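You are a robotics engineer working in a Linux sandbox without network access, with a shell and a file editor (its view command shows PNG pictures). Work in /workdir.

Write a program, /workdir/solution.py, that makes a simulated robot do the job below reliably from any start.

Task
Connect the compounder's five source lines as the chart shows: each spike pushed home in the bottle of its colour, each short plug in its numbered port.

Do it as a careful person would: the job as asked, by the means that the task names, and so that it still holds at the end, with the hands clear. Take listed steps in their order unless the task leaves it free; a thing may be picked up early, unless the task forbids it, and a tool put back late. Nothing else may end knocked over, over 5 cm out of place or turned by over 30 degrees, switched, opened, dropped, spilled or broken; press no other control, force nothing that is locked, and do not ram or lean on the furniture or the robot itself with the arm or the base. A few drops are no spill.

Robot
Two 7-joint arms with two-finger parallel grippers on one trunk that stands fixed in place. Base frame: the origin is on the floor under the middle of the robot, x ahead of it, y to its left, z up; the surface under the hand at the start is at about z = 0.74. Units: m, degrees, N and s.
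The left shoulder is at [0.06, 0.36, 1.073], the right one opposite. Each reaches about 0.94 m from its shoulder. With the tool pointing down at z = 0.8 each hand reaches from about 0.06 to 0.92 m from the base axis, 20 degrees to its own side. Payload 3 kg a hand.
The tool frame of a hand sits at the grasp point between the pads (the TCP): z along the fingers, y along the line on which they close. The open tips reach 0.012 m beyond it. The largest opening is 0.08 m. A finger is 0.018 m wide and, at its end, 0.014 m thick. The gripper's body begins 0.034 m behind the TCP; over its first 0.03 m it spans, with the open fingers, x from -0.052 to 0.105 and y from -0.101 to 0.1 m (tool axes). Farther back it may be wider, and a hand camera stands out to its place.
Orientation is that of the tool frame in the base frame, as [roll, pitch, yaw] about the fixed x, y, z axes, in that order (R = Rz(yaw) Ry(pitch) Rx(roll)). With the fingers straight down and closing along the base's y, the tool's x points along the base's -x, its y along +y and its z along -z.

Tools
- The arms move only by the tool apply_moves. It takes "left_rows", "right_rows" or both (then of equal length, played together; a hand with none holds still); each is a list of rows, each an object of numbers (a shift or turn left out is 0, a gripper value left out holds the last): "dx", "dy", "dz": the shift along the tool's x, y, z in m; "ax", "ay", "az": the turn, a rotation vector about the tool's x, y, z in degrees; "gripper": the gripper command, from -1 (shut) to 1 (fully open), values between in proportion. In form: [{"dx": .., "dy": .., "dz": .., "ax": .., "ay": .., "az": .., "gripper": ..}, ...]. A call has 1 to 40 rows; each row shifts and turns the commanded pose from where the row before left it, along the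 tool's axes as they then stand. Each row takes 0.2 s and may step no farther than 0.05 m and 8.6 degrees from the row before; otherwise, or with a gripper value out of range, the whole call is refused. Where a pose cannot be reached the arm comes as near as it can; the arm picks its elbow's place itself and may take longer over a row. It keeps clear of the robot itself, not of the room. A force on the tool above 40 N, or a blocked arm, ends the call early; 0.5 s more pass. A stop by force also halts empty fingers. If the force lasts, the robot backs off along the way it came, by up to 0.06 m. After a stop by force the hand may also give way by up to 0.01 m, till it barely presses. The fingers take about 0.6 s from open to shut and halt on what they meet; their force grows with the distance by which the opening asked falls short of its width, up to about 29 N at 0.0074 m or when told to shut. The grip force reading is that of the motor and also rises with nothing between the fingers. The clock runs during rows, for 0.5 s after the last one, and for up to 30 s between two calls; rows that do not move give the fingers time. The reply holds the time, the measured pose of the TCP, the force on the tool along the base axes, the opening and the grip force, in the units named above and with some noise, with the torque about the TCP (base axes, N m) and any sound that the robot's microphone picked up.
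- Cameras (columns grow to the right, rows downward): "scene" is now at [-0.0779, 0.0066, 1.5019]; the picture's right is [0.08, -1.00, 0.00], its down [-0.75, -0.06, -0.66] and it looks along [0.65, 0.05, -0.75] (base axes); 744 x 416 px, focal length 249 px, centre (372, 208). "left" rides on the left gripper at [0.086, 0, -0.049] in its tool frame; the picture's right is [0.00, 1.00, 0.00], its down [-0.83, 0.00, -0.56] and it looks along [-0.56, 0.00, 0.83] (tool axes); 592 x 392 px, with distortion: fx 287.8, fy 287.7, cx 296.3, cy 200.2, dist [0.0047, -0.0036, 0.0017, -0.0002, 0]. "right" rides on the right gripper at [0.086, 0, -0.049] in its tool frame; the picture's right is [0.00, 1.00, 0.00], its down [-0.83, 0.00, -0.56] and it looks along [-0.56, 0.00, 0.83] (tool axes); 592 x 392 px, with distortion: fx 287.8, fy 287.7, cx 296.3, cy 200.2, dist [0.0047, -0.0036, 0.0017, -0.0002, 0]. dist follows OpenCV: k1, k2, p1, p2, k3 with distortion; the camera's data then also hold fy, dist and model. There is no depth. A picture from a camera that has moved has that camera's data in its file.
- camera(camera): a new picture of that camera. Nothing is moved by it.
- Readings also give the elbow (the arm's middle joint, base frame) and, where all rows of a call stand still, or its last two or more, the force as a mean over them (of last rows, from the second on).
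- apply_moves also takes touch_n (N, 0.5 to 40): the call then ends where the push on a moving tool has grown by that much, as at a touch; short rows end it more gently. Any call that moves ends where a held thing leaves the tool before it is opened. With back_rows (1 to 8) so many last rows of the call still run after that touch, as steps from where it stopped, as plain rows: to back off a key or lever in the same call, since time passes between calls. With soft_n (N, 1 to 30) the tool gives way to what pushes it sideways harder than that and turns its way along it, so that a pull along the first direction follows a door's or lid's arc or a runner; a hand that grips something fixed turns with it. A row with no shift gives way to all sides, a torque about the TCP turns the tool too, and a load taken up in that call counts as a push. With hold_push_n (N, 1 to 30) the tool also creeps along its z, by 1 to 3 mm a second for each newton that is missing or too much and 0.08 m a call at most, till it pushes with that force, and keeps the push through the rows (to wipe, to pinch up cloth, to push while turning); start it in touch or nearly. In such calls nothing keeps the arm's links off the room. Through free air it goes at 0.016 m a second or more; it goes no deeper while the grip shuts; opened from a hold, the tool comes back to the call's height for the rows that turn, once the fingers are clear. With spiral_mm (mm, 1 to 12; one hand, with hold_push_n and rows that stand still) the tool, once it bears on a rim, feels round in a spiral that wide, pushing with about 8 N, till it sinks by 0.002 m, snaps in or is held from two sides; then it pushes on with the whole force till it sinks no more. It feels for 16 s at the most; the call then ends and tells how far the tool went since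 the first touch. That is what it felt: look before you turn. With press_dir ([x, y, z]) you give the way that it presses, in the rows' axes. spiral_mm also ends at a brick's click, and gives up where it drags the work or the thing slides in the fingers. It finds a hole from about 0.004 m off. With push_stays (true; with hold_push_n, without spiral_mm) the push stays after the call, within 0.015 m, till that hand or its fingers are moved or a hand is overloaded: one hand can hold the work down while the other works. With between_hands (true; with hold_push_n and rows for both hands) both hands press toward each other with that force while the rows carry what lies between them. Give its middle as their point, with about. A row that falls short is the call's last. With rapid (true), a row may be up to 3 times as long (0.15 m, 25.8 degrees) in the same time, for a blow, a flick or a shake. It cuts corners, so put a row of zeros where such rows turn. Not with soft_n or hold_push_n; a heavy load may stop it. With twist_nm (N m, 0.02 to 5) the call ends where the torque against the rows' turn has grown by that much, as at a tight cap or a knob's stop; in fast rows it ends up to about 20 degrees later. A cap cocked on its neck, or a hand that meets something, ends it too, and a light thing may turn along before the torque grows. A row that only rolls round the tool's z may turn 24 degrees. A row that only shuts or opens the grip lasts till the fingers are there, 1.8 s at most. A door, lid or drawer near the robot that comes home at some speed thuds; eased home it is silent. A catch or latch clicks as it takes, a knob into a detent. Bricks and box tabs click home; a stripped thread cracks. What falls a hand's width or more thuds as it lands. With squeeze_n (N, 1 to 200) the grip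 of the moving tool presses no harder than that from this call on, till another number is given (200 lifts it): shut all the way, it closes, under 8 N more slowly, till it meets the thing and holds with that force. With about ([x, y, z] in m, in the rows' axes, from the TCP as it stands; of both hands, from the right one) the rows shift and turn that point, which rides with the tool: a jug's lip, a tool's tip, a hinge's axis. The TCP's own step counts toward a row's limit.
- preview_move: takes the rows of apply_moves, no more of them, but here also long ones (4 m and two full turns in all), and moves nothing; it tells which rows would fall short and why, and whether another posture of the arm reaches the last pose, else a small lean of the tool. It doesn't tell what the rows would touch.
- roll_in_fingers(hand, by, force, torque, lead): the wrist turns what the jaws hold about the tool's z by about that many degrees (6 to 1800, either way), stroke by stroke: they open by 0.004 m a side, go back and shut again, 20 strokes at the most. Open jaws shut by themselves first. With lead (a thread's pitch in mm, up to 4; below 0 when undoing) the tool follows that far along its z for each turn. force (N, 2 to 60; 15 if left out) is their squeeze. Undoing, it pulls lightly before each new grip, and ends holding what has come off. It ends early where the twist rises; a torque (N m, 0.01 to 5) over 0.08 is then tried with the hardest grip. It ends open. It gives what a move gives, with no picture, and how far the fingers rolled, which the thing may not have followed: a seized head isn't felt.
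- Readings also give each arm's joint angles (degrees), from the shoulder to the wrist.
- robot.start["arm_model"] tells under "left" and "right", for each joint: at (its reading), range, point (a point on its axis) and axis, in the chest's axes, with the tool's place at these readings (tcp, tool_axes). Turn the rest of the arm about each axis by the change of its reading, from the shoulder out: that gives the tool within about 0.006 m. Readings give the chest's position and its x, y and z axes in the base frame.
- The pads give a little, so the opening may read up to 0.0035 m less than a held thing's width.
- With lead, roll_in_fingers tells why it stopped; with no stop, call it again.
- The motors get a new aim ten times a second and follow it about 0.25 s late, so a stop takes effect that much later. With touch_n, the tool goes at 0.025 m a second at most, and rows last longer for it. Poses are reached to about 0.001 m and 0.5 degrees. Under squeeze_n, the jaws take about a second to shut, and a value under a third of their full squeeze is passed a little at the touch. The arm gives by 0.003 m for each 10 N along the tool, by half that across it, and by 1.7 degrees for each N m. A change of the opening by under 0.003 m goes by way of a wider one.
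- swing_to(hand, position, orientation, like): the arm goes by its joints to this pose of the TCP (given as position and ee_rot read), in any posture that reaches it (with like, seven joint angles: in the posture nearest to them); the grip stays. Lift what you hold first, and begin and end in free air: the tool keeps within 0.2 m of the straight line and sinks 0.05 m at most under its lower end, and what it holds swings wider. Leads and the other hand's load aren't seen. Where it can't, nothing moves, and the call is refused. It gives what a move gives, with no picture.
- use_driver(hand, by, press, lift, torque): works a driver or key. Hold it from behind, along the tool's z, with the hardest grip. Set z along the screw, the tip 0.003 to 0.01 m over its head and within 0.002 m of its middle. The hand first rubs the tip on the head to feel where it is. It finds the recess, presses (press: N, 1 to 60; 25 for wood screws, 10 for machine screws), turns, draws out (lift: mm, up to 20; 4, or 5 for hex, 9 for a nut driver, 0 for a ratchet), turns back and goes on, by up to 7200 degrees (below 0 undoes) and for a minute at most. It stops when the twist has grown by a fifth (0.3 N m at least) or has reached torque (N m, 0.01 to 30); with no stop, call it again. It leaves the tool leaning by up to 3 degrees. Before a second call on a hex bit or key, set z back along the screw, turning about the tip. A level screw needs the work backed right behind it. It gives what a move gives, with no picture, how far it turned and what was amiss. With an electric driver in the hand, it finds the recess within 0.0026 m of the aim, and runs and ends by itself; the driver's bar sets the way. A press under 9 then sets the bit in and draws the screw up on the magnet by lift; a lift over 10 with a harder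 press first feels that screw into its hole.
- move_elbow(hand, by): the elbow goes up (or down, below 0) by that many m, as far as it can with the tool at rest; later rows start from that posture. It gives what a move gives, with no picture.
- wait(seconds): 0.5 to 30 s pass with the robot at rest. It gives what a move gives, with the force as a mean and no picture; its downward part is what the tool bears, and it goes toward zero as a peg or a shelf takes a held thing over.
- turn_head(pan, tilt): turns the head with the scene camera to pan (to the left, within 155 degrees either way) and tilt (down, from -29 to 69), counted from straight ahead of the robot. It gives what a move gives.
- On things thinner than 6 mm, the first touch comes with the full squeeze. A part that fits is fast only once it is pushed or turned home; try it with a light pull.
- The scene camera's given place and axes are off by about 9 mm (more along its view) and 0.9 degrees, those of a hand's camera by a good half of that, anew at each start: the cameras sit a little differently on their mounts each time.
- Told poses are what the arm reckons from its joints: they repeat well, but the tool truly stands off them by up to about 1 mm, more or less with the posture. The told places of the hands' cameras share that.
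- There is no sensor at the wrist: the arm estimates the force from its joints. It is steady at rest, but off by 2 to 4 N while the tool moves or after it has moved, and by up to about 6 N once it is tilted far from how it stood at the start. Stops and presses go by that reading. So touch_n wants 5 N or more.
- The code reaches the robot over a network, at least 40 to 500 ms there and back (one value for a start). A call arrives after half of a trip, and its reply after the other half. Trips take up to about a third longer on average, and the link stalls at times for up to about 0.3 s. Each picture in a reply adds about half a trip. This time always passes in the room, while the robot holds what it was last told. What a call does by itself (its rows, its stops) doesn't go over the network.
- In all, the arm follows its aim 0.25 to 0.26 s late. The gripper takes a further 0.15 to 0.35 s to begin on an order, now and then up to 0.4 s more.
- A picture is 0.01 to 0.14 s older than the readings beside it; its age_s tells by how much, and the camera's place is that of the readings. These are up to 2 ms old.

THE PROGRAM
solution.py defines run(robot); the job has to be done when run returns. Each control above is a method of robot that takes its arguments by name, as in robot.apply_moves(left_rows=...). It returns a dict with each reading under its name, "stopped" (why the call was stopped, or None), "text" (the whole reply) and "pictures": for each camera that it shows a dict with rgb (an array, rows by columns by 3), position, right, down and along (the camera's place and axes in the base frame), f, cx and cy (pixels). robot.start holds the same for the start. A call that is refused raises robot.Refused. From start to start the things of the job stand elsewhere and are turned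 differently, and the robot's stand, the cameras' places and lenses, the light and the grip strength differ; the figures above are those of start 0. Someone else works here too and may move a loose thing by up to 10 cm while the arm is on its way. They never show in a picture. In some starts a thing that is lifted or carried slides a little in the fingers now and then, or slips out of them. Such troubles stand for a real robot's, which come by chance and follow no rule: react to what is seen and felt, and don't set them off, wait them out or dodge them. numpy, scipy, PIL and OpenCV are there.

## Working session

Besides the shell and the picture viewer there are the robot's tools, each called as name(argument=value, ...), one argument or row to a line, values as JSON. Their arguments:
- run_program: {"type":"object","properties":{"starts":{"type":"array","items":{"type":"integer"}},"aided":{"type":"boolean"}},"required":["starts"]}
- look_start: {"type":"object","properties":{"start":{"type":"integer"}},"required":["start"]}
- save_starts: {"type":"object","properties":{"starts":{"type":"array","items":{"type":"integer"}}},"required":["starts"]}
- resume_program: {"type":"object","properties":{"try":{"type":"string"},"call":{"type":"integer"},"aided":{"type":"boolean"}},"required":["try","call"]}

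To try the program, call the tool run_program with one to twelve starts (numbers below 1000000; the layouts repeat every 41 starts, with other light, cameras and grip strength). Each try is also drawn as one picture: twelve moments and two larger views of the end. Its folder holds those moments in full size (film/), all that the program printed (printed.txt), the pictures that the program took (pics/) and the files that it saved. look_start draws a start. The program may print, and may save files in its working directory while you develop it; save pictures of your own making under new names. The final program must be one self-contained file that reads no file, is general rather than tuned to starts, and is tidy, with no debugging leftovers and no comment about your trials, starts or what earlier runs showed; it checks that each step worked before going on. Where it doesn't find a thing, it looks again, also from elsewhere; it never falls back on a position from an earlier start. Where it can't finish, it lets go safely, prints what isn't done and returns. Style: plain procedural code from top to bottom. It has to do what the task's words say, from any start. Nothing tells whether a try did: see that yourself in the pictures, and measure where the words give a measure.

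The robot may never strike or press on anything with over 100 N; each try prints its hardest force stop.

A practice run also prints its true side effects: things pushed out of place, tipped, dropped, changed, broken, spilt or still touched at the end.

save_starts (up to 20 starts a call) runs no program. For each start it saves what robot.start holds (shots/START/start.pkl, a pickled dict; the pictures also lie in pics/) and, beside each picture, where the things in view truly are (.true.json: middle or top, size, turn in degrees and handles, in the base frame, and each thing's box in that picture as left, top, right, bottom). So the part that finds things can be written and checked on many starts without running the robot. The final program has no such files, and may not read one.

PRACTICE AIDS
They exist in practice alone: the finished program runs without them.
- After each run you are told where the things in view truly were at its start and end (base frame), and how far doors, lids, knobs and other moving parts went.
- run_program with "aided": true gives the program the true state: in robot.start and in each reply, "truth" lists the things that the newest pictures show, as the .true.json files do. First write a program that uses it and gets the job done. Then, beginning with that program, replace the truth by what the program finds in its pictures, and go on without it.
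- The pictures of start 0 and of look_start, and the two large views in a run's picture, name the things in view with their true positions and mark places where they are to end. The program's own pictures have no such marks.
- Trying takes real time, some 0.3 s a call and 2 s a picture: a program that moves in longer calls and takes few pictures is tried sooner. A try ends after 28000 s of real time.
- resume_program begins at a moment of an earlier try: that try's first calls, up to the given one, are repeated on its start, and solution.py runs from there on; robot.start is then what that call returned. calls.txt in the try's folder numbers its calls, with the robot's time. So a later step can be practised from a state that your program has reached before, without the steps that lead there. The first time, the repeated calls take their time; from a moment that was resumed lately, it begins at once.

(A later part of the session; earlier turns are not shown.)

```bash
cd /workdir; wc -l src/*.py; cat src/a_base.py src/b_arm.py
```

```text
  151 src/a_base.py
  234 src/b_arm.py
  308 src/c_unit.py
  219 src/d_map.py
  317 src/e_plan.py
  294 src/f_work.py
  134 src/z_main.py
 1657 total
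"""Connect the compounder's five source lines as its chart shows.

The program finds the compounder, reads the chart and the bottle caps, and
calibrates both hand cameras on the ports. It seats all plugs first, laying
each spike end out on the free table, and then seats the spikes.
"""
import warnings
from contextlib import suppress

import cv2
import numpy as np
from scipy import ndimage
from scipy.optimize import least_squares
from scipy.sparse.csgraph import dijkstra, minimum_spanning_tree
from scipy.spatial import cKDTree
from scipy.spatial.distance import cdist
from scipy.spatial.transform import Rotation

HANDS = ("left", "right")
OTHER = {"left": "right", "right": "left"}
SIDE = {"left": 1, "right": -1}
UP = np.array([0.0, 0.0, 1.0])
TABLE = 0.74
FINGERTIP = 0.012           # how far the tips reach beyond the TCP
BACK = 0.78                 # from this x on stand the leaning charts
BOX_DROP = 0.042            # how far the box on a hand's body is from the TCP, away from the camera

# Heights of the TCP.
GRASP_Z = TABLE + FINGERTIP + 0.002
LOOK_Z = TABLE + 0.125      # for the last look before a grasp
HOVER_Z = TABLE + 0.22      # clears the bottles
TRAVEL_Z = TABLE + 0.32     # clears everything on the table
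CARRY_Z = TABLE + 0.48      # a line that is held by its plug hangs free
PORT_VIEW = 0.06            # how far above a port's height the hand stops to look at it

# Joint angles, about, of an arm in front of the compounder with its fingers level and down.
LEVEL_POSTURE = np.array([60.0, 60.0, -40.0, 95.0, -125.0, 43.0, 0.0])
DOWN_POSTURE = np.array([20.0, 0.0, 10.0, 120.0, 0.0, 50.0, 30.0])

# The compounder, measured from the middle of its front face.
PITCH = 0.057
PORT_Z = TABLE + 0.031
HOUSING_Z = TABLE + 0.062
CAP_Z = TABLE + 0.126
BOTTLE_DEPTH = 0.124
HOUSING_DEPTH = 0.09
UNIT_DEPTH = 0.16
UNIT_HALF_WIDTH = 0.15
SLOTS = np.arange(2, -3, -1) * PITCH        # ports and bottles, from left to right
PRINT_CELL = 0.00075        # of the view of the housing's top

# The lines. A connector's place is the middle of its coloured body.
LINE = 0.5
BODY = 0.027
CHAMFER = 0.0015            # of the body's edges
BROW = {"plug": 0.0055, "spike": 0.005}     # how far the edge of the body's front face is from its axis
FLANK = 0.0225              # how long the shaded side of a spike's body looks
AXIS_Z = {"plug": TABLE + 0.0065, "spike": TABLE + 0.0075}
WIDTH = {"plug": 0.015, "spike": 0.017}
TIP = {"plug": 0.0215, "spike": 0.0395}     # how far the pin's tip is ahead of the place
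HOME = {"plug": 0.0124, "spike": 0.019}     # how far the place is from the face or the cap when home
GRIP_BACK = {"plug": 0.003, "spike": 0.0}   # how far behind the place the fingers hold it
HELD_WIDTH = {"plug": (0.0095, 0.0165), "spike": (0.0115, 0.0185), "cable": (0.001, 0.009), "line": (0.001, 0.05)}
PUSH = {"plug": 18.0, "spike": 22.0}
HUES = {"red": 30.0, "yellow": 75.0, "green": 162.0, "blue": 247.0, "purple": 310.0}

# The map of the table: rows run along x, columns along y.
CELL = 0.002
MAP_ORIGIN = np.array([0.1, -0.9])
MAP_SHAPE = (500, 900)

state = {}


class Setback(Exception):
    """A step did not work out; the caller tidies up and tries again."""


# ---------------------------------------------------------------- geometry

def toward(yaw):
    """Level unit vector(s) for heading(s) in degrees."""
    angle = np.radians(yaw)
    return np.stack([np.cos(angle), np.sin(angle), np.zeros_like(angle)], -1)


def bearing(vector):
    return np.degrees(np.arctan2(vector[..., 1], vector[..., 0]))


def at_height(point, z):
    return np.asarray(point) * [1.0, 1.0, 0.0] + np.asarray(z)[..., None] * UP


def level_distance(first, second):
    return np.linalg.norm((first - second)[..., :2], axis=-1)


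def angle_between(first, second):
    return np.abs((first - second + 180.0) % 360.0 - 180.0)


def tool(yaw, tilt=0.0):
    """Tool axes with the fingers down, leaning by tilt toward yaw, and the camera trailing."""
    angles = np.stack(np.broadcast_arrays(yaw, 180.0 - np.asarray(tilt)), -1)
    return Rotation.from_euler("ZY", angles, degrees=True).as_matrix()


def level_tool(yaw):
    """Tool axes with the fingers level toward yaw and the camera on top."""
    return tool(yaw + 180.0, -90.0)


def in_base(frame, ahead, left, z):
    """Point(s) so far ahead and to the left of a frame on the table, which is (x, y, yaw)."""
    x, y, yaw = frame
    cos, sin = np.cos(np.radians(yaw)), np.sin(np.radians(yaw))
    return np.stack(np.broadcast_arrays(x + ahead * cos - left * sin, y + ahead * sin + left * cos, z), -1)


def in_frame(frame, points):
    """How far points lie ahead and to the left of a frame on the table."""
    x, y, yaw = frame
    cos, sin = np.cos(np.radians(yaw)), np.sin(np.radians(yaw))
    dx, dy = points[..., 0] - x, points[..., 1] - y
    return dx * cos + dy * sin, dy * cos - dx * sin


def frames(points, yaws):
    """A column of frames, to be used with a row of offsets or points."""
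    return points[:, :1], points[:, 1:2], yaws[:, None]


def on_unit(depth, side, z):
    """Point(s) so far behind the compounder's face and to the left of its middle."""
    return in_base(state["unit"], depth, side, z)


def gap_to_unit(points):
    depth, side = in_frame(state["unit"], points)
    return np.hypot(np.maximum(np.abs(depth - UNIT_DEPTH / 2) - UNIT_DEPTH / 2, 0.0),
                    np.maximum(np.abs(side) - UNIT_HALF_WIDTH, 0.0))


def port_of(colour, before=0.0):
    return on_unit(-before, SLOTS[state["chart"].index(colour)], PORT_Z)


def cap_of(colour):
    return on_unit(BOTTLE_DEPTH, SLOTS[state["bottles"].index(colour)], CAP_Z)


# ---------------------------------------------------------------- arm model

def forward(hand, angles):
    """TCP, tool axes, joint points and joint axes for each row of joint angles."""
    model = state["model"][hand]
    turn = np.tile(state["chest_axes"], (len(angles), 1, 1))
    shift = np.tile(state["chest"], (len(angles), 1))
    points, axes = [], []
    for i in range(7):
        axis, point = np.array(model["axis"][i]), np.array(model["point"][i])
        points.append(turn @ point + shift)
        axes.append(turn @ axis)
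        joint = Rotation.from_rotvec(np.outer(angles[:, i] - model["at"][i], axis), degrees=True).as_matrix()
        shift = shift + np.einsum("nij,nj->ni", turn, point - joint @ point)
        turn = turn @ joint
    return (turn @ np.array(model["tcp"]) + shift, turn @ np.array(model["tool_axes"]).T,
            np.stack(points, 1), np.stack(axes, 1))


def inverse(hand, position, orientation, seeds):
    """Joint angles near each seed, and their room to the joint limits (below 0: no solution)."""
    low, high = np.array(state["model"][hand]["range"]).T
    angles = np.clip(np.atleast_2d(seeds).astype(float), low, high)
    for _ in range(25):
        tcp, axes, points, joint_axes = forward(hand, angles)
        twist = Rotation.from_matrix(orientation @ axes.transpose(0, 2, 1)).as_rotvec()
        error = np.hstack([position - tcp, 0.3 * twist])
        jacobian = np.concatenate([np.cross(joint_axes, tcp[:, None] - points), 0.3 * joint_axes], 2)
        damped = jacobian.transpose(0, 2, 1) @ jacobian + 1e-4 * np.eye(6)
        change = (jacobian @ np.linalg.solve(damped, error[..., None]))[..., 0]
        change *= np.minimum(1.0, 0.4 / (np.abs(change).max(1, keepdims=True) + 1e-9))
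        angles = np.clip(angles + np.degrees(change), low, high)
    solved = (np.linalg.norm(error, axis=1) < 5e-4) & (points[:, 3, 2] > TABLE + 0.28)
    return angles, np.where(solved, np.minimum(angles - low, high - angles).min(1), -1.0)


def shoulder(hand):
    return state["chest"] + [0.06, 0.36 * SIDE[hand], 0.0]


def shoulder_bearing(hand, position):
    return bearing(position - shoulder(hand))


def wrist_turn(hand, position, yaw):
    """Reading of the last joint, about, for a hand that points down with this heading."""
    turn = SIDE[hand] * (yaw - shoulder_bearing(hand, position))
    return (turn + 225.0) % 360.0 - 225.0


def downward_posture(hand, positions, yaws, tilt=0.0):
    """Elbow-up joint angles for downward poses, and their room to the joint limits."""
    positions = np.atleast_2d(positions)
    yaws = np.broadcast_to(yaws, len(positions))
    seeds = np.tile([0.0, 20.0, 0.0, 100.0, 0.0, 55.0, 0.0], (len(positions), 1))
    seeds[:, 0] = -SIDE[hand] * shoulder_bearing(hand, positions)
    seeds[:, 6] = wrist_turn(hand, positions, yaws)
    return inverse(hand, positions, tool(yaws, tilt), seeds)


def within_reach(hand, positions, yaws, spare=0.0, spare_turn=0.0):
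    """Whether a hand that points down reaches poses with ease, clear of the other arm, and with so much to spare."""
    stretch = np.hypot(level_distance(positions, shoulder(hand)) - 0.088, positions[..., 2] + 0.207 - shoulder(hand)[2])
    return ((np.abs(stretch - 0.494) < 0.222 - spare)
            & (level_distance(positions, shoulder(OTHER[hand])) > 0.26 + spare)
            & (np.abs(wrist_turn(hand, positions, yaws) + 45.0) < 154.0 - spare_turn))


# ---------------------------------------------------------------- moving

def listen(reply):
    state["sounds"] += [line for line in reply.get("text", "").splitlines() if line.startswith("heard")]


def keep(reply):
    """Note a reply's readings and sounds."""
    state["reading"] = reply
    listen(reply)
    return reply


def heard(word, since):
    return any(word in line for line in state["sounds"][since:])


def pose(hand):
    reading = state["reading"]
    return (np.array(reading[hand + "_position"]),
            Rotation.from_euler("xyz", reading[hand + "_ee_rot"], degrees=True).as_matrix())


def heading(hand):
    """The way in which a connector points that a downward hand holds."""
    return bearing(pose(hand)[1][:, 1]) - 90.0


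def opening(hand):
    return state["reading"][hand + "_opening"]


def joints(hand):
    return np.array(state["reading"][hand + "_joint angles"])


def send(hand, rows, **options):
    return keep(state["robot"].apply_moves(**{hand + "_rows": rows}, **options))


def gripper_value(width):
    return float(np.clip(width / 0.04 - 1.0, -1.0, 1.0))


def grip(hand, width):
    """Open or close the fingers. True if nothing stopped the hand."""
    return not send(hand, [{"gripper": gripper_value(width)}])["stopped"]


def follow(hand, positions, orientations, width=None, **options):
    """Go through these poses, a row each. True if nothing stopped the hand."""
    position, orientation = pose(hand)
    rows = []
    for next_position, next_orientation in zip(positions, orientations):
        shift = orientation.T @ (next_position - position)
        turn = Rotation.from_matrix(orientation.T @ next_orientation).as_rotvec(degrees=True)
        rows.append(dict(zip(("dx", "dy", "dz", "ax", "ay", "az"), map(float, (*shift, *turn)))))
        position, orientation = next_position, next_orientation
    if width is not None:
        rows[0]["gripper"] = gripper_value(width)
    return not any(send(hand, rows[i:i + 40], **options)["stopped"] for i in range(0, len(rows), 40))


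def slide(hand, goal, orientation=None, step=0.02, width=None, **options):
    """Go straight to a pose by the shortest turn. True if nothing stopped the hand."""
    position, now = pose(hand)
    turn = np.zeros(3) if orientation is None else Rotation.from_matrix(now.T @ orientation).as_rotvec()
    count = int(max(np.linalg.norm(goal - position) / step, np.degrees(np.linalg.norm(turn)) / 7.0)) + 1
    shares = np.arange(1, count + 1)[:, None] / count
    return follow(hand, position + shares * (goal - position),
                  now @ Rotation.from_rotvec(shares * turn).as_matrix(), width, **options)


def check_arrival(hand, unstopped, goal, tolerance=0.012):
    if not unstopped:
        raise Setback(f"the {hand} hand was stopped on its way")
    if np.linalg.norm(pose(hand)[0] - goal) > tolerance:
        raise Setback(f"the {hand} hand fell short of its goal")


def move(hand, goal, orientation=None, step=0.02, width=None):
    check_arrival(hand, slide(hand, goal, orientation, step, width), goal)


def travel(hand, points, yaws, tilt=0.0, step=0.045, ramp=1, width=None):
    """Take a downward hand through points with these headings, turning the way that the wrist has room for.

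    The speed builds up and dies down over ramp rows, which keeps a hanging line from swinging.
    """
    position, now = pose(hand)
    yaw_now = heading(hand)
    tilt_now = np.degrees(np.arctan2(now[:, 2] @ toward(yaw_now), -now[2, 2]))
    roll = Rotation.from_matrix(tool(yaw_now, tilt_now).T @ now).as_rotvec()
    path = np.vstack([position, points])
    expected = (SIDE[hand] * np.diff(np.r_[joints(hand)[6], wrist_turn(hand, path[1:], yaws)])
                + np.diff(shoulder_bearing(hand, path)))
    swings = expected + (np.diff(np.r_[yaw_now, yaws]) - expected + 180.0) % 360.0 - 180.0
    lean = np.hypot(tilt - tilt_now, np.degrees(np.linalg.norm(roll))) / len(swings)
    rows = np.maximum(np.linalg.norm(np.diff(path, axis=0), axis=1) / step, np.hypot(swings, lean) / 7.0) + 1e-6
    count = int(rows.sum()) + 1
    shares = np.cumsum(np.convolve(np.ones(count), np.ones(ramp))) / (count * ramp)
    marks = np.r_[0.0, np.cumsum(rows)] / rows.sum()
    x, y, z, swing, share = (np.interp(shares, marks, values) for values in
                             (*path.T, np.r_[0.0, np.cumsum(swings)], np.linspace(0.0, 1.0, len(path))))
    orientations = (tool(yaw_now + swing, tilt_now + share * (tilt - tilt_now))
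                    @ Rotation.from_rotvec(np.outer(1.0 - share, roll)).as_matrix())
    check_arrival(hand, follow(hand, np.stack([x, y, z], 1), orientations, width), path[-1])


def fly(hand, goal, yaw, **options):
    travel(hand, goal[None], np.array([yaw]), **options)


def rise(hand, z, step=0.04):
    """Go straight up to a height, as far as the arm reaches."""
    position = pose(hand)[0]
    if position[2] < z - 0.005:
        slide(hand, at_height(position, z), step=step)


def change_posture(hand, goal, orientation, angles, stages=1):
    """Swing the arm to a pose in the given posture; more stages keep the TCP nearer the straight line."""
    start, start_angles = pose(hand)[0], joints(hand)
    for share in np.arange(1, stages + 1) / stages:
        position = start + share * (goal - start)
        like = start_angles + share * (angles - start_angles)
        axes = orientation if share == 1 else forward(hand, like[None])[1][0]
        like = inverse(hand, position, axes, like)[0][0]
        with warnings.catch_warnings():
            warnings.simplefilter("ignore")         # a level hand is a gimbal lock of these angles
            euler = Rotation.from_matrix(axes).as_euler("xyz", degrees=True)
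        reply = keep(state["robot"].swing_to(hand=hand, position=position.tolist(),
                                             orientation=euler.tolist(), like=like.tolist()))
        check_arrival(hand, not reply["stopped"], position)


def elbow_drift(hand):
    """How far the upper arm has rolled; it wanders as the rows go by."""
    return abs(joints(hand)[2])


def lift_elbow(hand, stages=2):
    """Bring the elbow back above a hand that points down, if it has wandered and the robot's body leaves room."""
    if elbow_drift(hand) > 30.0:
        position, yaw = pose(hand)[0], heading(hand)
        with suppress(state["robot"].Refused):
            change_posture(hand, position, tool(yaw), downward_posture(hand, position, yaw)[0][0], stages)


def park(hand):
    """Put a hand out of the way at its own side."""
    place = np.array([0.44, 0.74 * SIDE[hand], TRAVEL_Z + 0.04])
    if np.linalg.norm(pose(hand)[0] - place) > 0.02:
        rise(hand, TRAVEL_Z)
        fly(hand, place, 30.0 * SIDE[hand])
    lift_elbow(hand, stages=1)


def use(hand):
    """Go on with this hand: park the other, and take the compounder to be where this one measured it."""
    park(OTHER[hand])
    if elbow_drift(hand) > 60.0:
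        park(hand)
    state["hand"] = hand
    state["unit"] = state["units"].get(hand, state["unit"])
```

```bash
cd /workdir; cat src/c_unit.py src/d_map.py
```

```text
# ---------------------------------------------------------------- pictures

def take(camera):
    """A new picture, with its colours balanced on its greys."""
    reply = state["robot"].camera(camera=camera)
    listen(reply)
    return balanced(dict(reply["pictures"][camera], camera=camera))


def balanced(shot):
    image = np.asarray(shot["rgb"], np.float32)
    pixels = image[::4, ::4].reshape(-1, 3)
    pixels = pixels[pixels.mean(1) > 40.0]
    grey = np.median(pixels, 0)
    for _ in range(2):
        scaled = pixels / grey
        tint = np.ptp(scaled, axis=1) / scaled.mean(1)
        grey = np.median(pixels[tint <= np.median(tint)], 0)
    return dict(shot, image=image / grey)


def camera_pose(shot, mount=None):
    """Place and axes (right, down, along as columns) of the camera, corrected for how it sits on its mount."""
    mount = state["mount"][shot["camera"]] if mount is None else mount
    axes = np.array([shot["right"], shot["down"], shot["along"]]).T
    return np.array(shot["position"]) + axes @ mount[:3], axes @ Rotation.from_rotvec(mount[3:]).as_matrix()


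def project(shot, points, mount=None):
    """Pixels (column, row) of points in the base frame."""
    place, axes = camera_pose(shot, mount)
    local = (points - place) @ axes
    depth = np.maximum(local[..., 2], 1e-3)
    x, y = np.clip(local[..., 0] / depth, -3.0, 3.0), np.clip(local[..., 1] / depth, -3.0, 3.0)
    k1, k2, p1, p2, k3 = shot.get("dist", [0.0] * 5)
    r2 = np.minimum(x * x + y * y, 2.0)
    gain = 1.0 + r2 * (k1 + r2 * (k2 + r2 * k3))
    return np.stack([shot["f"] * (x * gain + 2 * p1 * x * y + p2 * (r2 + 2 * x * x)) + shot["cx"],
                     shot.get("fy", shot["f"]) * (y * gain + p1 * (r2 + 2 * y * y) + 2 * p2 * x * y) + shot["cy"]], -1)


def sample(image, pixels, outside=0.0):
    """Values of an image at an array of pixels (rows by columns by 2)."""
    return cv2.remap(image, pixels.astype(np.float32), None, cv2.INTER_LINEAR,
                     borderMode=cv2.BORDER_CONSTANT, borderValue=(outside,) * 4)


def chroma(image):
    """Strength and hue (degrees) of the colour of each pixel."""
    red, green, blue = np.moveaxis(image, -1, 0)
    light = image.mean(-1) + 0.15
    a, b = (red - green) * 0.866 / light, ((red + green) / 2 - blue) / light
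    return np.hypot(a, b), np.degrees(np.arctan2(b, a))


def colour_maps(image, narrower_than=None):
    """For each colour of the lines, how strongly each pixel has it; on request only in narrow things."""
    strength, hue = chroma(image)
    if narrower_than:
        strength = cv2.morphologyEx(strength, cv2.MORPH_TOPHAT, np.ones((narrower_than,) * 2, np.uint8))
    nearest = np.argmin([angle_between(hue, own) for own in HUES.values()], 0)
    return {colour: np.where(nearest == i, strength, 0.0).astype(np.float32) for i, colour in enumerate(HUES)}


# ---------------------------------------------------------------- compounder and chart

def search_unit(shot, xs, ys, yaws):
    """The pose on this grid where a picture looks most like the compounder, and how much."""
    light = np.log(cv2.GaussianBlur(shot["image"].mean(2), (0, 0), 0.8) + 0.05)
    strength = cv2.GaussianBlur(chroma(shot["image"])[0], (0, 0), 1.5)
    gaps = np.array([-2.45, -1.5, -0.5, 0.5, 1.5, 2.45]) * PITCH
    x, y = (grid.reshape(-1, 1) for grid in np.meshgrid(xs, ys))
    best = (-np.inf, None)
    for yaw in yaws:
        def at(image, depth, side, z):
            return sample(image, project(shot, in_base((x, y, yaw), depth, side, z)), -1.0)
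        face = np.maximum(at(light, 0.0, gaps, PORT_Z - 0.016), at(light, 0.0, gaps, PORT_Z + 0.016))
        dark = face.mean(1)
        top = at(light, 0.014, gaps, HOUSING_Z) - face
        table = at(light, -0.02, gaps, TABLE) - face
        ends = at(light, 0.0, np.array([-1.0, 1.0]) * (UNIT_HALF_WIDTH + 0.03), PORT_Z - 0.016).min(1) - dark
        rings = (at(light, 0.0, SLOTS + 0.006, PORT_Z) + at(light, 0.0, SLOTS - 0.006, PORT_Z)).mean(1) / 2 - dark
        bottles = np.minimum(at(strength, BOTTLE_DEPTH - 0.014, SLOTS, CAP_Z - 0.006), 0.5).mean(1)
        score = (np.minimum(top, 1.5).mean(1) + np.minimum(top.min(1), 1.0) + np.minimum(table, 1.0).mean(1)
                 + np.minimum(ends, 0.7) + 2.0 * np.minimum(rings, 1.0) + 2.0 * bottles)
        i = score.argmax()
        if score[i] > best[0]:
            best = (score[i], np.array([x[i, 0], y[i, 0], yaw]))
    return best


def find_ports(shot, search):
    """Pixels of the ports whose bright rings show within search of their places, by their number in the row."""
    cell, rim = 0.00025, 0.0115

    def grid(half):
        steps = np.arange(-round(half / cell), round(half / cell) + 1) * cell
        return np.meshgrid(steps, steps)
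    radius = np.hypot(*grid(rim))
    ring = cv2.GaussianBlur(((radius > 0.0027) & (radius < 0.01)).astype(np.float32), (0, 0), 2.5)
    across, up = grid(rim + search)
    found = {}
    for number, side in enumerate(SLOTS):
        patch = sample(shot["image"].mean(2), project(shot, on_unit(0.0, side + across, PORT_Z + up)))
        match = cv2.matchTemplate(patch, ring, cv2.TM_CCOEFF_NORMED)
        _, score, _, (i, j) = cv2.minMaxLoc(match)
        if score > 0.75 and 0 < min(i, j) and max(i, j) < len(match) - 1:
            found[number] = project(shot, on_unit(0.0, side + i * cell - search, PORT_Z + j * cell - search))
    return found


def colour_at(shot, colour, points):
    """How strongly a picture shows a colour at an array of points (rows by columns by 3)."""
    return colour_maps(sample(shot["image"], project(shot, points)))[colour]


def shows_seated(shot, colour, kind):
    """Whether a picture from the front shows a connector's body where it is when home."""
    if kind == "plug":
        axis = port_of(colour, np.array([0.003, 0.005, 0.007]))
    else:
        axis = cap_of(colour) + np.array([[0.013], [0.017], [0.021]]) * UP
    across = np.array([[-0.005], [0.0], [0.005]]) * toward(state["unit"][2] + 90.0)
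    return colour_at(shot, colour, axis[:, None] + across).mean() > 0.12


def shows_face(shot):
    """Whether a picture shows the compounder's face where it is thought to be, by a port or a seated plug."""
    plugs = [end for end in state["seated"] if end[1] == "plug"]
    return bool(find_ports(shot, 0.004)) or any(shows_seated(shot, *end) for end in plugs)


def depth_in_hand(shot, colour, kind):
    """How far beyond the TCP a held connector's axis lies, by the front edge of its body; it may have slid."""
    position, orientation = pose(shot["camera"])
    depth, across = np.meshgrid(np.arange(0.0, 0.02, 0.00025), [-0.002, 0.0, 0.002])
    edge = np.broadcast_arrays(CHAMFER - GRIP_BACK[kind] - BODY / 2, across, depth - BROW[kind])
    strength = colour_at(shot, colour, position + np.stack(edge, -1) @ orientation.T).mean(0)
    if strength.max() < 0.06:
        raise Setback(f"the {colour} {kind} does not show in the fingers")
    stretches = ndimage.label(strength > 0.3 * strength.max())[0]
    return depth[0, (stretches == stretches[strength.argmax()]).argmax()]


def pivot_in_hand(shot, colour, depth):
    """By how many degrees a held spike's tip has swung toward the hand, by where its body's shaded side ends."""
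    position, orientation = pose(shot["camera"])
    pivots, across = np.meshgrid(np.arange(-25.0, 45.0, 0.5), np.linspace(-0.002, 0.002, 5))
    along, deeper, _ = np.moveaxis(FLANK * toward(pivots), -1, 0)
    edge = np.stack([CHAMFER - BODY / 2 + along, across, depth - BROW["spike"] + deeper], -1)
    image = sample(shot["image"], project(shot, position + edge @ orientation.T))
    brightening = ndimage.gaussian_filter1d(np.log(image.max(2).mean(0) + 0.02), 3.0, order=1)
    strength = colour_maps(image)[colour].min(0)
    on_body = ndimage.minimum_filter1d(strength, 9) > 0.5 * np.median(strength)
    return pivots[0, (brightening * on_body).argmax()]


def spike_tip_depth(hand, colour):
    """How far beyond the TCP the tip of a held spike lies, if that is still fit to be pushed in."""
    shot = take(hand)
    depth = depth_in_hand(shot, colour, "spike")
    pivot = pivot_in_hand(shot, colour, depth)
    if not -22.0 < pivot < 11.0:
        raise Setback(f"the {colour} spike has turned in the fingers")
    return depth - (TIP["spike"] - BODY / 2) * np.sin(np.radians(max(pivot, 0.0)))


def look_at(hand, target, distance, yaw, tilt, width=None):
    """Point a hand's camera at a target from that distance and take a picture."""
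    offset, along = state["lens"][hand]
    fly(hand, target - tool(yaw, tilt) @ (distance * along + offset), yaw, tilt=tilt, width=width)
    return take(hand)


def read_chart(shot):
    """Colours of the chart's rows from the top down, which is from port 1 on; None if they aren't clear."""
    cell = 0.002
    x, y, _ = on_unit(0.22, 0.0, 0.0)
    side, z = np.meshgrid(np.arange(0.3, -0.3, -cell), np.arange(TABLE + 0.4, TABLE + 0.04, -cell))
    maps = colour_maps(sample(shot["image"], project(shot, in_base((x, y, 0.0), 0.0, side, z))))
    labels = {}
    for colour, strength in maps.items():
        block = cv2.GaussianBlur(cv2.blur(np.clip(strength - 0.1, 0.0, 0.3), (55, 13)), (0, 0), 1.5)
        if block.max() < 0.07:
            return None
        labels[colour] = np.array(np.unravel_index(block.argmax(), block.shape)) * cell
    order = sorted(labels, key=lambda colour: labels[colour][0])
    down, across = np.diff([labels[colour] for colour in order], axis=0).T
    stacked = down.min() > 0.6 * down.max() > 0.008 and np.abs(across).max() < 0.03
    return order if stacked else None


def find_unit_and_chart():
    """Roughly place the compounder and read the chart, with the head or else with a hand's camera."""
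    def views():
        yield take("scene")
        for pan in (0.0, 12.0, -12.0):
            keep(state["robot"].turn_head(pan=pan, tilt=45.0))
            yield take("scene")
        for hand in HANDS:
            yield look_at(hand, np.array([0.75, 0.05 * SIDE[hand], CAP_Z]), 0.45, 0.0, 20.0)
            park(hand)
    for shot in views():
        score, state["unit"] = search_unit(shot, np.arange(0.4, 0.85, 0.006), np.arange(-0.35, 0.35, 0.006),
                                           np.arange(-32.0, 33.0, 4.0))
        chart = read_chart(shot) if score > 4.3 else None
        if chart:
            return chart
    raise Setback("the compounder and its chart were not found")


def place_unit(shot):
    """Update the compounder's rough pose from a hand's picture. False if it doesn't show there."""
    unit = state["unit"]
    for span, steps, angle in ((0.1, 67, 6.0), (0.004, 9, 1.5)):
        shifts = np.linspace(-span, span, steps)
        score, unit = search_unit(shot, unit[0] + shifts, unit[1] + shifts, unit[2] + np.linspace(-angle, angle, 7))
    if score > 4.0:
        state["unit"] = unit
    return score > 4.0


def fit_mount(hand, sightings):
    """Fit a camera's mount and the compounder's pose to pictures of the ports; gives the misfit in pixels."""
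    def misfit(values):
        errors = [project(shot, in_base(values[6:], 0.0, SLOTS[list(pixels)], PORT_Z), values[:6])
                  - list(pixels.values()) for shot, pixels in sightings if pixels]
        return np.concatenate([np.vstack(errors).ravel(), values[:3] / 0.015, values[3:6] / 0.025])
    fit = least_squares(misfit, np.r_[state["mount"][hand], state["unit"]], loss="soft_l1",
                        x_scale=[0.001] * 8 + [0.1])
    state["mount"][hand], state["unit"] = fit.x[:6], fit.x[6:]
    return np.sqrt(np.mean(fit.fun ** 2))


def calibrate(hand):
    """Find how a hand's camera sits, and exactly where the compounder is. Gives the pictures taken."""
    use(hand)
    sightings = []
    views = [(0.0, 5.0, 0.28, 0.0), (-40.0, 10.0, 0.21, 0.0), (0.0, 24.0, 0.18, 0.0), (40.0, 10.0, 0.21, 0.0),
             (0.0, 24.0, 0.2, 0.08), (-25.0, 10.0, 0.24, 0.0), (25.0, 10.0, 0.24, 0.0), (0.0, 15.0, 0.22, 0.0)]
    for turn, tilt, distance, aim_above in views:
        shot = look_at(hand, on_unit(0.0, 0.0, PORT_Z + aim_above), distance, state["unit"][2] + turn, tilt)
        pixels = find_ports(shot, 0.018) if sightings or place_unit(shot) else {}
        if len(pixels) >= 3:
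            sightings.append((shot, pixels))
            fit_mount(hand, sightings)
        if len(sightings) >= 5:
            sightings = [(shot, find_ports(shot, 0.004)) for shot, _ in sightings]
            if sum(len(pixels) for _, pixels in sightings) >= 15 and fit_mount(hand, sightings) < 1.0:
                state["units"][hand] = state["unit"]
                state["print"][hand] = housing_print(sightings[0][0], state["unit"], 0.0)
                return [shot for shot, _ in sightings]
    raise Setback(f"the {hand} camera could not be calibrated on the ports")


def housing_print(shot, unit, margin, cell=PRINT_CELL):
    """The dark print on the housing's top, and a margin round it, as seen from above if the compounder stands so."""
    depth, side = ((np.arange(round((span + 2 * margin) / cell)) + 0.5) * cell - margin for span in (0.075, 0.282))
    patch = sample(shot["image"], project(shot, in_base(unit, depth[:, None] + 0.0045, side - 0.141, HOUSING_Z)))
    light = cv2.GaussianBlur(patch.max(2), (0, 0), 0.001 / cell)
    paper = cv2.morphologyEx(light, cv2.MORPH_CLOSE, np.ones((round(0.014 / cell) * 2 + 1,) * 2, np.uint8))
    ink = np.clip(1.0 - light / (paper + 0.01) - 0.1, 0.0, 0.5)
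    return np.where((paper > 0.9) & (chroma(patch)[0] < 0.15), ink, 0.0).astype(np.float32)


def match_housing(shot, unit, margin, turns, cell):
    """How well the housing's print fits a picture at best, and the pose near unit at which it does."""
    scale = PRINT_CELL / cell
    known = cv2.resize(state["print"][shot["camera"]], None, fx=scale, fy=scale, interpolation=cv2.INTER_AREA)
    best = (0.0, unit)
    for turn in turns:
        turned = unit + [0.0, 0.0, turn]
        patch = housing_print(shot, turned, margin, cell)
        patch[::8, ::8] += 0.02         # keeps the score low where there is no print at all
        _, score, _, (i, j) = cv2.minMaxLoc(cv2.matchTemplate(patch, known, cv2.TM_CCOEFF_NORMED))
        if score > best[0]:
            best = (score, in_base(turned, j * cell - margin, i * cell - margin, turned[2]))
    return best


def find_housing(shot):
    """The compounder's pose by the print on its top; None if a picture doesn't show all of that."""
    fine = (0.006, np.linspace(-2.0, 2.0, 9), PRINT_CELL)
    score, unit = match_housing(shot, state["unit"], *fine)
    if score < 0.75:
        rough = match_housing(shot, state["unit"], 0.12, np.arange(-30.0, 31.0, 2.5), 0.003)[1]
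        score, unit = max((score, unit), match_housing(shot, rough, *fine), key=lambda match: match[0])
    corners = project(shot, in_base(unit, *np.meshgrid([0.01, 0.07], SLOTS[[0, -1]]), HOUSING_Z))
    return unit if score > 0.55 and np.all((corners > 0) & (corners < shot["image"].shape[1::-1])) else None


def front_view(hand, distance=0.3, turn=0.0):
    """A picture that shows the ports, the housing's top and the caps."""
    return look_at(hand, on_unit(0.07, 0.0, HOUSING_Z + 0.02), distance, state["unit"][2] + turn, 10.0)


def read_bottles(shots):
    """Colours of the bottles from left to right, by their caps and labels."""
    side = SLOTS[:, None] + np.tile([-0.006, 0.0, 0.006], 2)
    points = on_unit(BOTTLE_DEPTH - np.repeat([0.013, 0.021], 3), side, CAP_Z - np.repeat([0.005, 0.04], 3))
    votes = sum(np.array([strength.sum(1) for strength in colour_maps(sample(shot["image"], project(shot, points)))
                         .values()]) for shot in shots)
    bottles = [list(HUES)[i] for i in votes.argmax(0)]
    if len(set(bottles)) < len(HUES):
        raise Setback("the bottles' colours could not be told apart")
    return bottles



# ---------------------------------------------------------------- map of the table

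def new_map():
    x, y = np.meshgrid(np.arange(MAP_SHAPE[0]), np.arange(MAP_SHAPE[1]), indexing="ij")
    state.update(
        cells=np.stack([MAP_ORIGIN[0] + x * CELL, MAP_ORIGIN[1] + y * CELL, np.full(MAP_SHAPE, TABLE + 0.003)], -1),
        coloured={colour: np.zeros(MAP_SHAPE, bool) for colour in HUES},
        marked=np.ones(MAP_SHAPE, bool),        # anything but bare table, and all that has not been seen
        tall=np.full(MAP_SHAPE, np.nan),        # 1 where all views agree on a dark thing as high as a hand's body
        on_table=np.ones(MAP_SHAPE, bool), shots=[], lines={})


def on_map(layer, points):
    """Values of a map layer at points; the map's border stands for all beyond it."""
    cells = np.clip(np.rint((points[..., :2] - MAP_ORIGIN) / CELL).astype(int), 0, np.subtract(MAP_SHAPE, 1))
    return layer[cells[..., 0], cells[..., 1]]


def distance_to(mask):
    return cv2.distanceTransform((~mask).astype(np.uint8), cv2.DIST_L2, cv2.DIST_MASK_5) * CELL


def broad(mask, cells):
    """The parts of a mask that are at least so many cells wide."""
    return cv2.morphologyEx(mask.astype(np.uint8), cv2.MORPH_OPEN, np.ones((cells, cells), np.uint8)) > 0


def table_in_view(hand, shot):
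    """1 for the pixels that may show the table, 0 for those of the fingers and the compounder."""
    free = np.zeros(shot["image"].shape[:2], np.float32)
    free[3:-3, 3:-3] = 1.0
    position, orientation = pose(hand)
    gap = opening(hand) / 2 - 0.004
    tips = np.array([[0.011, side, FINGERTIP + 0.002] for side in (-gap, gap)])
    (first, row), (last, _) = project(shot, position + tips @ orientation.T).astype(int)
    free[row:, :first] = free[row:, last:] = 0.0
    for depths, half_width, top in (((-0.001, HOUSING_DEPTH), UNIT_HALF_WIDTH, HOUSING_Z),
                                    ((HOUSING_DEPTH, UNIT_DEPTH - 0.01), UNIT_HALF_WIDTH - 0.01, CAP_Z + 0.003)):
        corners = on_unit(*np.meshgrid(depths, [-half_width, half_width], [TABLE, top])).reshape(-1, 3)
        cv2.fillConvexPoly(free, cv2.convexHull(np.rint(project(shot, corners)).astype(np.int32)), 0.0)
    return free


def absorb(hand, shot):
    """Enter what the picture that a hand has just taken shows of the table into the map."""
    def in_view(points):
        pixels, offsets = project(shot, points), points - camera_pose(shot)[0]
        steep = np.hypot(offsets[..., 0], offsets[..., 1]) < -1.4 * offsets[..., 2]
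        return pixels, steep & (sample(table_in_view(hand, shot), pixels) > 0.99)
    pixels, seen = in_view(state["cells"])
    smooth = cv2.GaussianBlur(shot["image"], (0, 0), 0.7)
    for colour, strength in colour_maps(sample(smooth, pixels), narrower_than=15).items():
        coloured = strength > np.maximum(0.12, 0.45 * cv2.dilate(strength, np.ones((5, 5), np.uint8)))
        state["coloured"][colour][seen] = coloured[seen]
    light = np.log(cv2.GaussianBlur(shot["image"].mean(2), (0, 0), 1.4) + 0.05)
    marked = (np.hypot(*np.gradient(light)) > 0.04) | (chroma(cv2.blur(smooth, (3, 3)))[0] > 0.09)
    state["marked"][seen] = (sample(marked.astype(np.float32), pixels) > 0.5)[seen]
    state["shots"] = [dict(shot, margin=distance_to(~seen))] + state["shots"][:11]
    pixels, seen = in_view(state["cells"] + 0.055 * UP)
    dark = cv2.erode(sample(smooth.max(2), pixels, 1.0), np.ones((3, 3), np.uint8)) < 0.58
    state["tall"][seen] = np.fmin(state["tall"], dark)[seen]


def find_table_edge():
    """Fit the table's near edge to the first marks on the way from the free table to the robot."""
    x, y = state["cells"][..., 0], state["cells"][..., 1]
    columns = np.abs(y[0]) < 0.4
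    edge = np.where(state["marked"] & (x < 0.36), x, 0.0).max(0)[columns]
    fit = least_squares(lambda line: line[0] + line[1] * y[0, columns] - edge, [np.median(edge), 0.0],
                        loss="cauchy", f_scale=0.004)
    state["on_table"] = x > fit.x[0] + fit.x[1] * y + 0.012


def follow_cable(points):
    """Distance along a cable for each of its points, and the middles of the gaps in it."""
    distances = cdist(points, points)
    links = minimum_spanning_tree(distances).toarray()
    graph = np.where(distances < 0.0065, distances, links)
    end = dijkstra(graph, directed=False, indices=0).argmax()
    first, second = np.nonzero(links > 0.003)
    return dijkstra(graph, directed=False, indices=end), (points[first] + points[second]) / 2


def fit_connector(shot, colour, near):
    """Kind, place and heading of a connector that lies near a point of a picture, or None."""
    cell, half = 0.0005, 0.05
    steps = np.arange(-half, half, cell)
    dx, dy = np.meshgrid(steps, steps)
    origin = at_height(near, AXIS_Z["spike"])
    patch = sample(shot["image"], project(shot, origin + np.stack([dx, dy, 0.0 * dx], -1)))
    strength = cv2.GaussianBlur(colour_maps(patch)[colour], (0, 0), 1.2)
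    strength = np.minimum(strength, 0.8 * np.percentile(strength[80:120, 80:120], 75))

    def values(image, poses, ahead, left):
        points = in_base(frames(poses, poses[:, 2]), ahead.ravel(), left.ravel(), 0.0)
        return sample(image, (points[..., :2] + half) / cell)
    ahead, left = np.meshgrid(np.arange(-0.028, 0.021, 0.001), np.arange(-0.012, 0.0121, 0.001))
    half_width = np.select([ahead > BODY / 2, ahead > -BODY / 2, ahead > -BODY / 2 - 0.008], [-1.0, 0.008, 0.0035], 0.002)
    template = cv2.GaussianBlur(np.clip((half_width - np.abs(left)) / 0.001 + 0.5, 0.0, 1.0), (0, 0), 0.8).ravel()
    template = (template - template.mean()) / np.linalg.norm(template - template.mean())
    best = np.zeros(3)
    for shift, turn, turns in ((0.005, 172.5, 24), (0.002, 9.0, 7), (0.0007, 3.0, 7)):
        shifts = np.linspace(-shift, shift, 5)
        poses = best + np.stack(np.meshgrid(shifts, shifts, np.linspace(-turn, turn, turns)), -1).reshape(-1, 3)
        found = values(strength, poses, ahead, left)
        found -= found.mean(1, keepdims=True)
        scores = found @ template / (np.linalg.norm(found, axis=1) + 1e-6)
        best = poses[scores.argmax()]
    if scores.max() < 0.85:
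        return None

    def brightness(aheads, lefts):
        return values(patch.min(2), best[None], *np.meshgrid(aheads, lefts)).reshape(len(lefts), -1)
    flange = np.median(brightness([0.0165, 0.018, 0.0195], np.linspace(-0.007, 0.007, 29)), 0)
    pin = brightness(np.linspace(0.026, 0.034, 5), np.linspace(-0.004, 0.004, 17)).max(0)
    table = brightness([0.02, 0.025, 0.03, 0.035], [-0.013, 0.013])
    white = (np.median(flange) + np.median(pin)) / 2 / np.median(table)
    return "spike" if white > 1.11 else "plug", origin + [best[0], best[1], 0.0], best[2]


def trace(colour):
    """The longest thin thing of a colour on the map, with the connectors that can be made out; or None."""
    mask = state["coloured"][colour] & state["on_table"]
    hidden = (gap_to_unit(state["cells"]) < 0.012) & (anchor_of(colour) is None)
    bridged = distance_to(mask) < np.select([hidden, state["marked"]], [0.07, 0.022], 0.008)
    groups = cv2.connectedComponents(bridged.astype(np.uint8))[1]
    line = None
    for group, size in enumerate(np.bincount(groups[mask])):
        cells = mask & (groups == group) if 120 < size < 2200 else None
        if cells is not None and state["cells"][cells][:, 0].min() < BACK + 0.04:
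            along, gaps = follow_cable(state["cells"][cells])
            if along.max() > max(0.12, size * CELL ** 2 / 0.02, line["along"].max() if line else 0.0):
                line = dict(mask=cells, points=state["cells"][cells], along=along, gaps=gaps, thick=[], ends={})
    if line is None:
        return None
    bulk = cv2.GaussianBlur(line["mask"].astype(np.float32), (0, 0), 2.7)[line["mask"]]
    while bulk.max() > 0.62 and len(line["thick"]) < 4:
        near = line["points"][bulk.argmax()]
        bulk[level_distance(line["points"], near) < 0.019] = 0.0
        line["thick"].append(near)
        shot = next((shot for shot in state["shots"] if on_map(shot["margin"], near) > 0.03), None)
        connector = shot and fit_connector(shot, colour, near)
        if connector:
            line["ends"].setdefault(connector[0], connector[1:])
    return line


def reach_of(line, exact=False):
    """The cells in which a line, its shadow or the white part of its spike may leave marks."""
    cells = distance_to(line["mask"]) < 0.015
    known = line["ends"].values() if exact else []
    for place, yaw in known:
        ahead, left = in_frame((*place[:2], yaw), state["cells"])
        cells |= np.hypot(ahead - np.clip(ahead, 0.0, TIP["spike"]), left) < 0.02
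    for near in line["thick"]:
        if all(level_distance(place, near) > 0.02 for place, _ in known):
            cells |= level_distance(state["cells"], near) < 0.05
    return cells


def read_map():
    """Trace the lines on the map; all other marks are obstacles."""
    state["lines"] = {colour: line for colour in HUES if (line := trace(colour))}
    obstacles = state["marked"] & state["on_table"]
    for line in state["lines"].values():
        obstacles &= ~reach_of(line, exact=True)
    state["edge_room"] = distance_to(~state["on_table"])
    tall = broad((state["tall"] == 1.0) & (state["edge_room"] > 0.05) & (gap_to_unit(state["cells"]) > 0.07), 9)
    obstacles = broad(obstacles, 2) | tall
    depth, side = in_frame(state["unit"], state["cells"])
    obstacles[(depth > -0.016) & (depth < UNIT_DEPTH + 0.016) & (np.abs(side) < UNIT_HALF_WIDTH + 0.016)] = False
    obstacles |= np.logical_or.accumulate(obstacles & (state["cells"][..., 0] > BACK), 0)
    obstacles |= (depth > 0.0) & (depth < HOUSING_DEPTH) & (np.abs(side) < UNIT_HALF_WIDTH)
    obstacles |= np.hypot(depth - BOTTLE_DEPTH, side - np.clip(side, SLOTS[-1], SLOTS[0])) < PITCH / 2
    state["room"], state["tall_room"] = distance_to(obstacles), distance_to(tall)


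def forget(colour):
    """Take a line off the map, as it is about to move."""
    line = state["lines"].pop(colour, None)
    if line:
        state["marked"] &= ~reach_of(line)
        state["coloured"][colour] &= ~reach_of(line)


def survey(hand, target):
    """Look down on a part of the table and bring the map up to date."""
    offset, along = state["lens"][hand]
    tilts = np.arange(-30.0, 16.0, 5.0)
    places = target - tool(0.0, tilts) @ (0.4 * along + offset)
    if level_distance(target, shoulder(hand)) > 0.72:
        hand = "left" if target[1] > 0.0 else "right"
    usable = downward_posture(hand, places, 0.0, tilts)[1] > 10.0
    use(hand)
    rise(hand, HOVER_Z)
    absorb(hand, look_at(hand, target, 0.4, 0.0, tilts[usable.argmax()], width=0.08))
    read_map()


def survey_round(colour):
    """Fill in the map round a line's connectors, where the fingers have hidden it so far."""
    line = state["lines"][colour]
    x, y, _ = np.mean(line["thick"] or line["points"], 0)
    for ahead in (0.0, 0.08):
        survey(HANDS[int(y < 0.0)], np.array([min(x + ahead, 0.88), y, TABLE]))


def survey_side(hand):
    """Look at the table beside the compounder and in front of it, on a hand's own side."""
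    middle = state["unit"][1]
    survey(hand, np.array([0.68, middle + 0.31 * SIDE[hand], TABLE]))
    survey(hand, np.array([0.38, middle + 0.22 * SIDE[hand], TABLE]))


def survey_table():
    for hand in sorted(HANDS, key=lambda hand: hand != state["hand"]):
        survey_side(hand)
```

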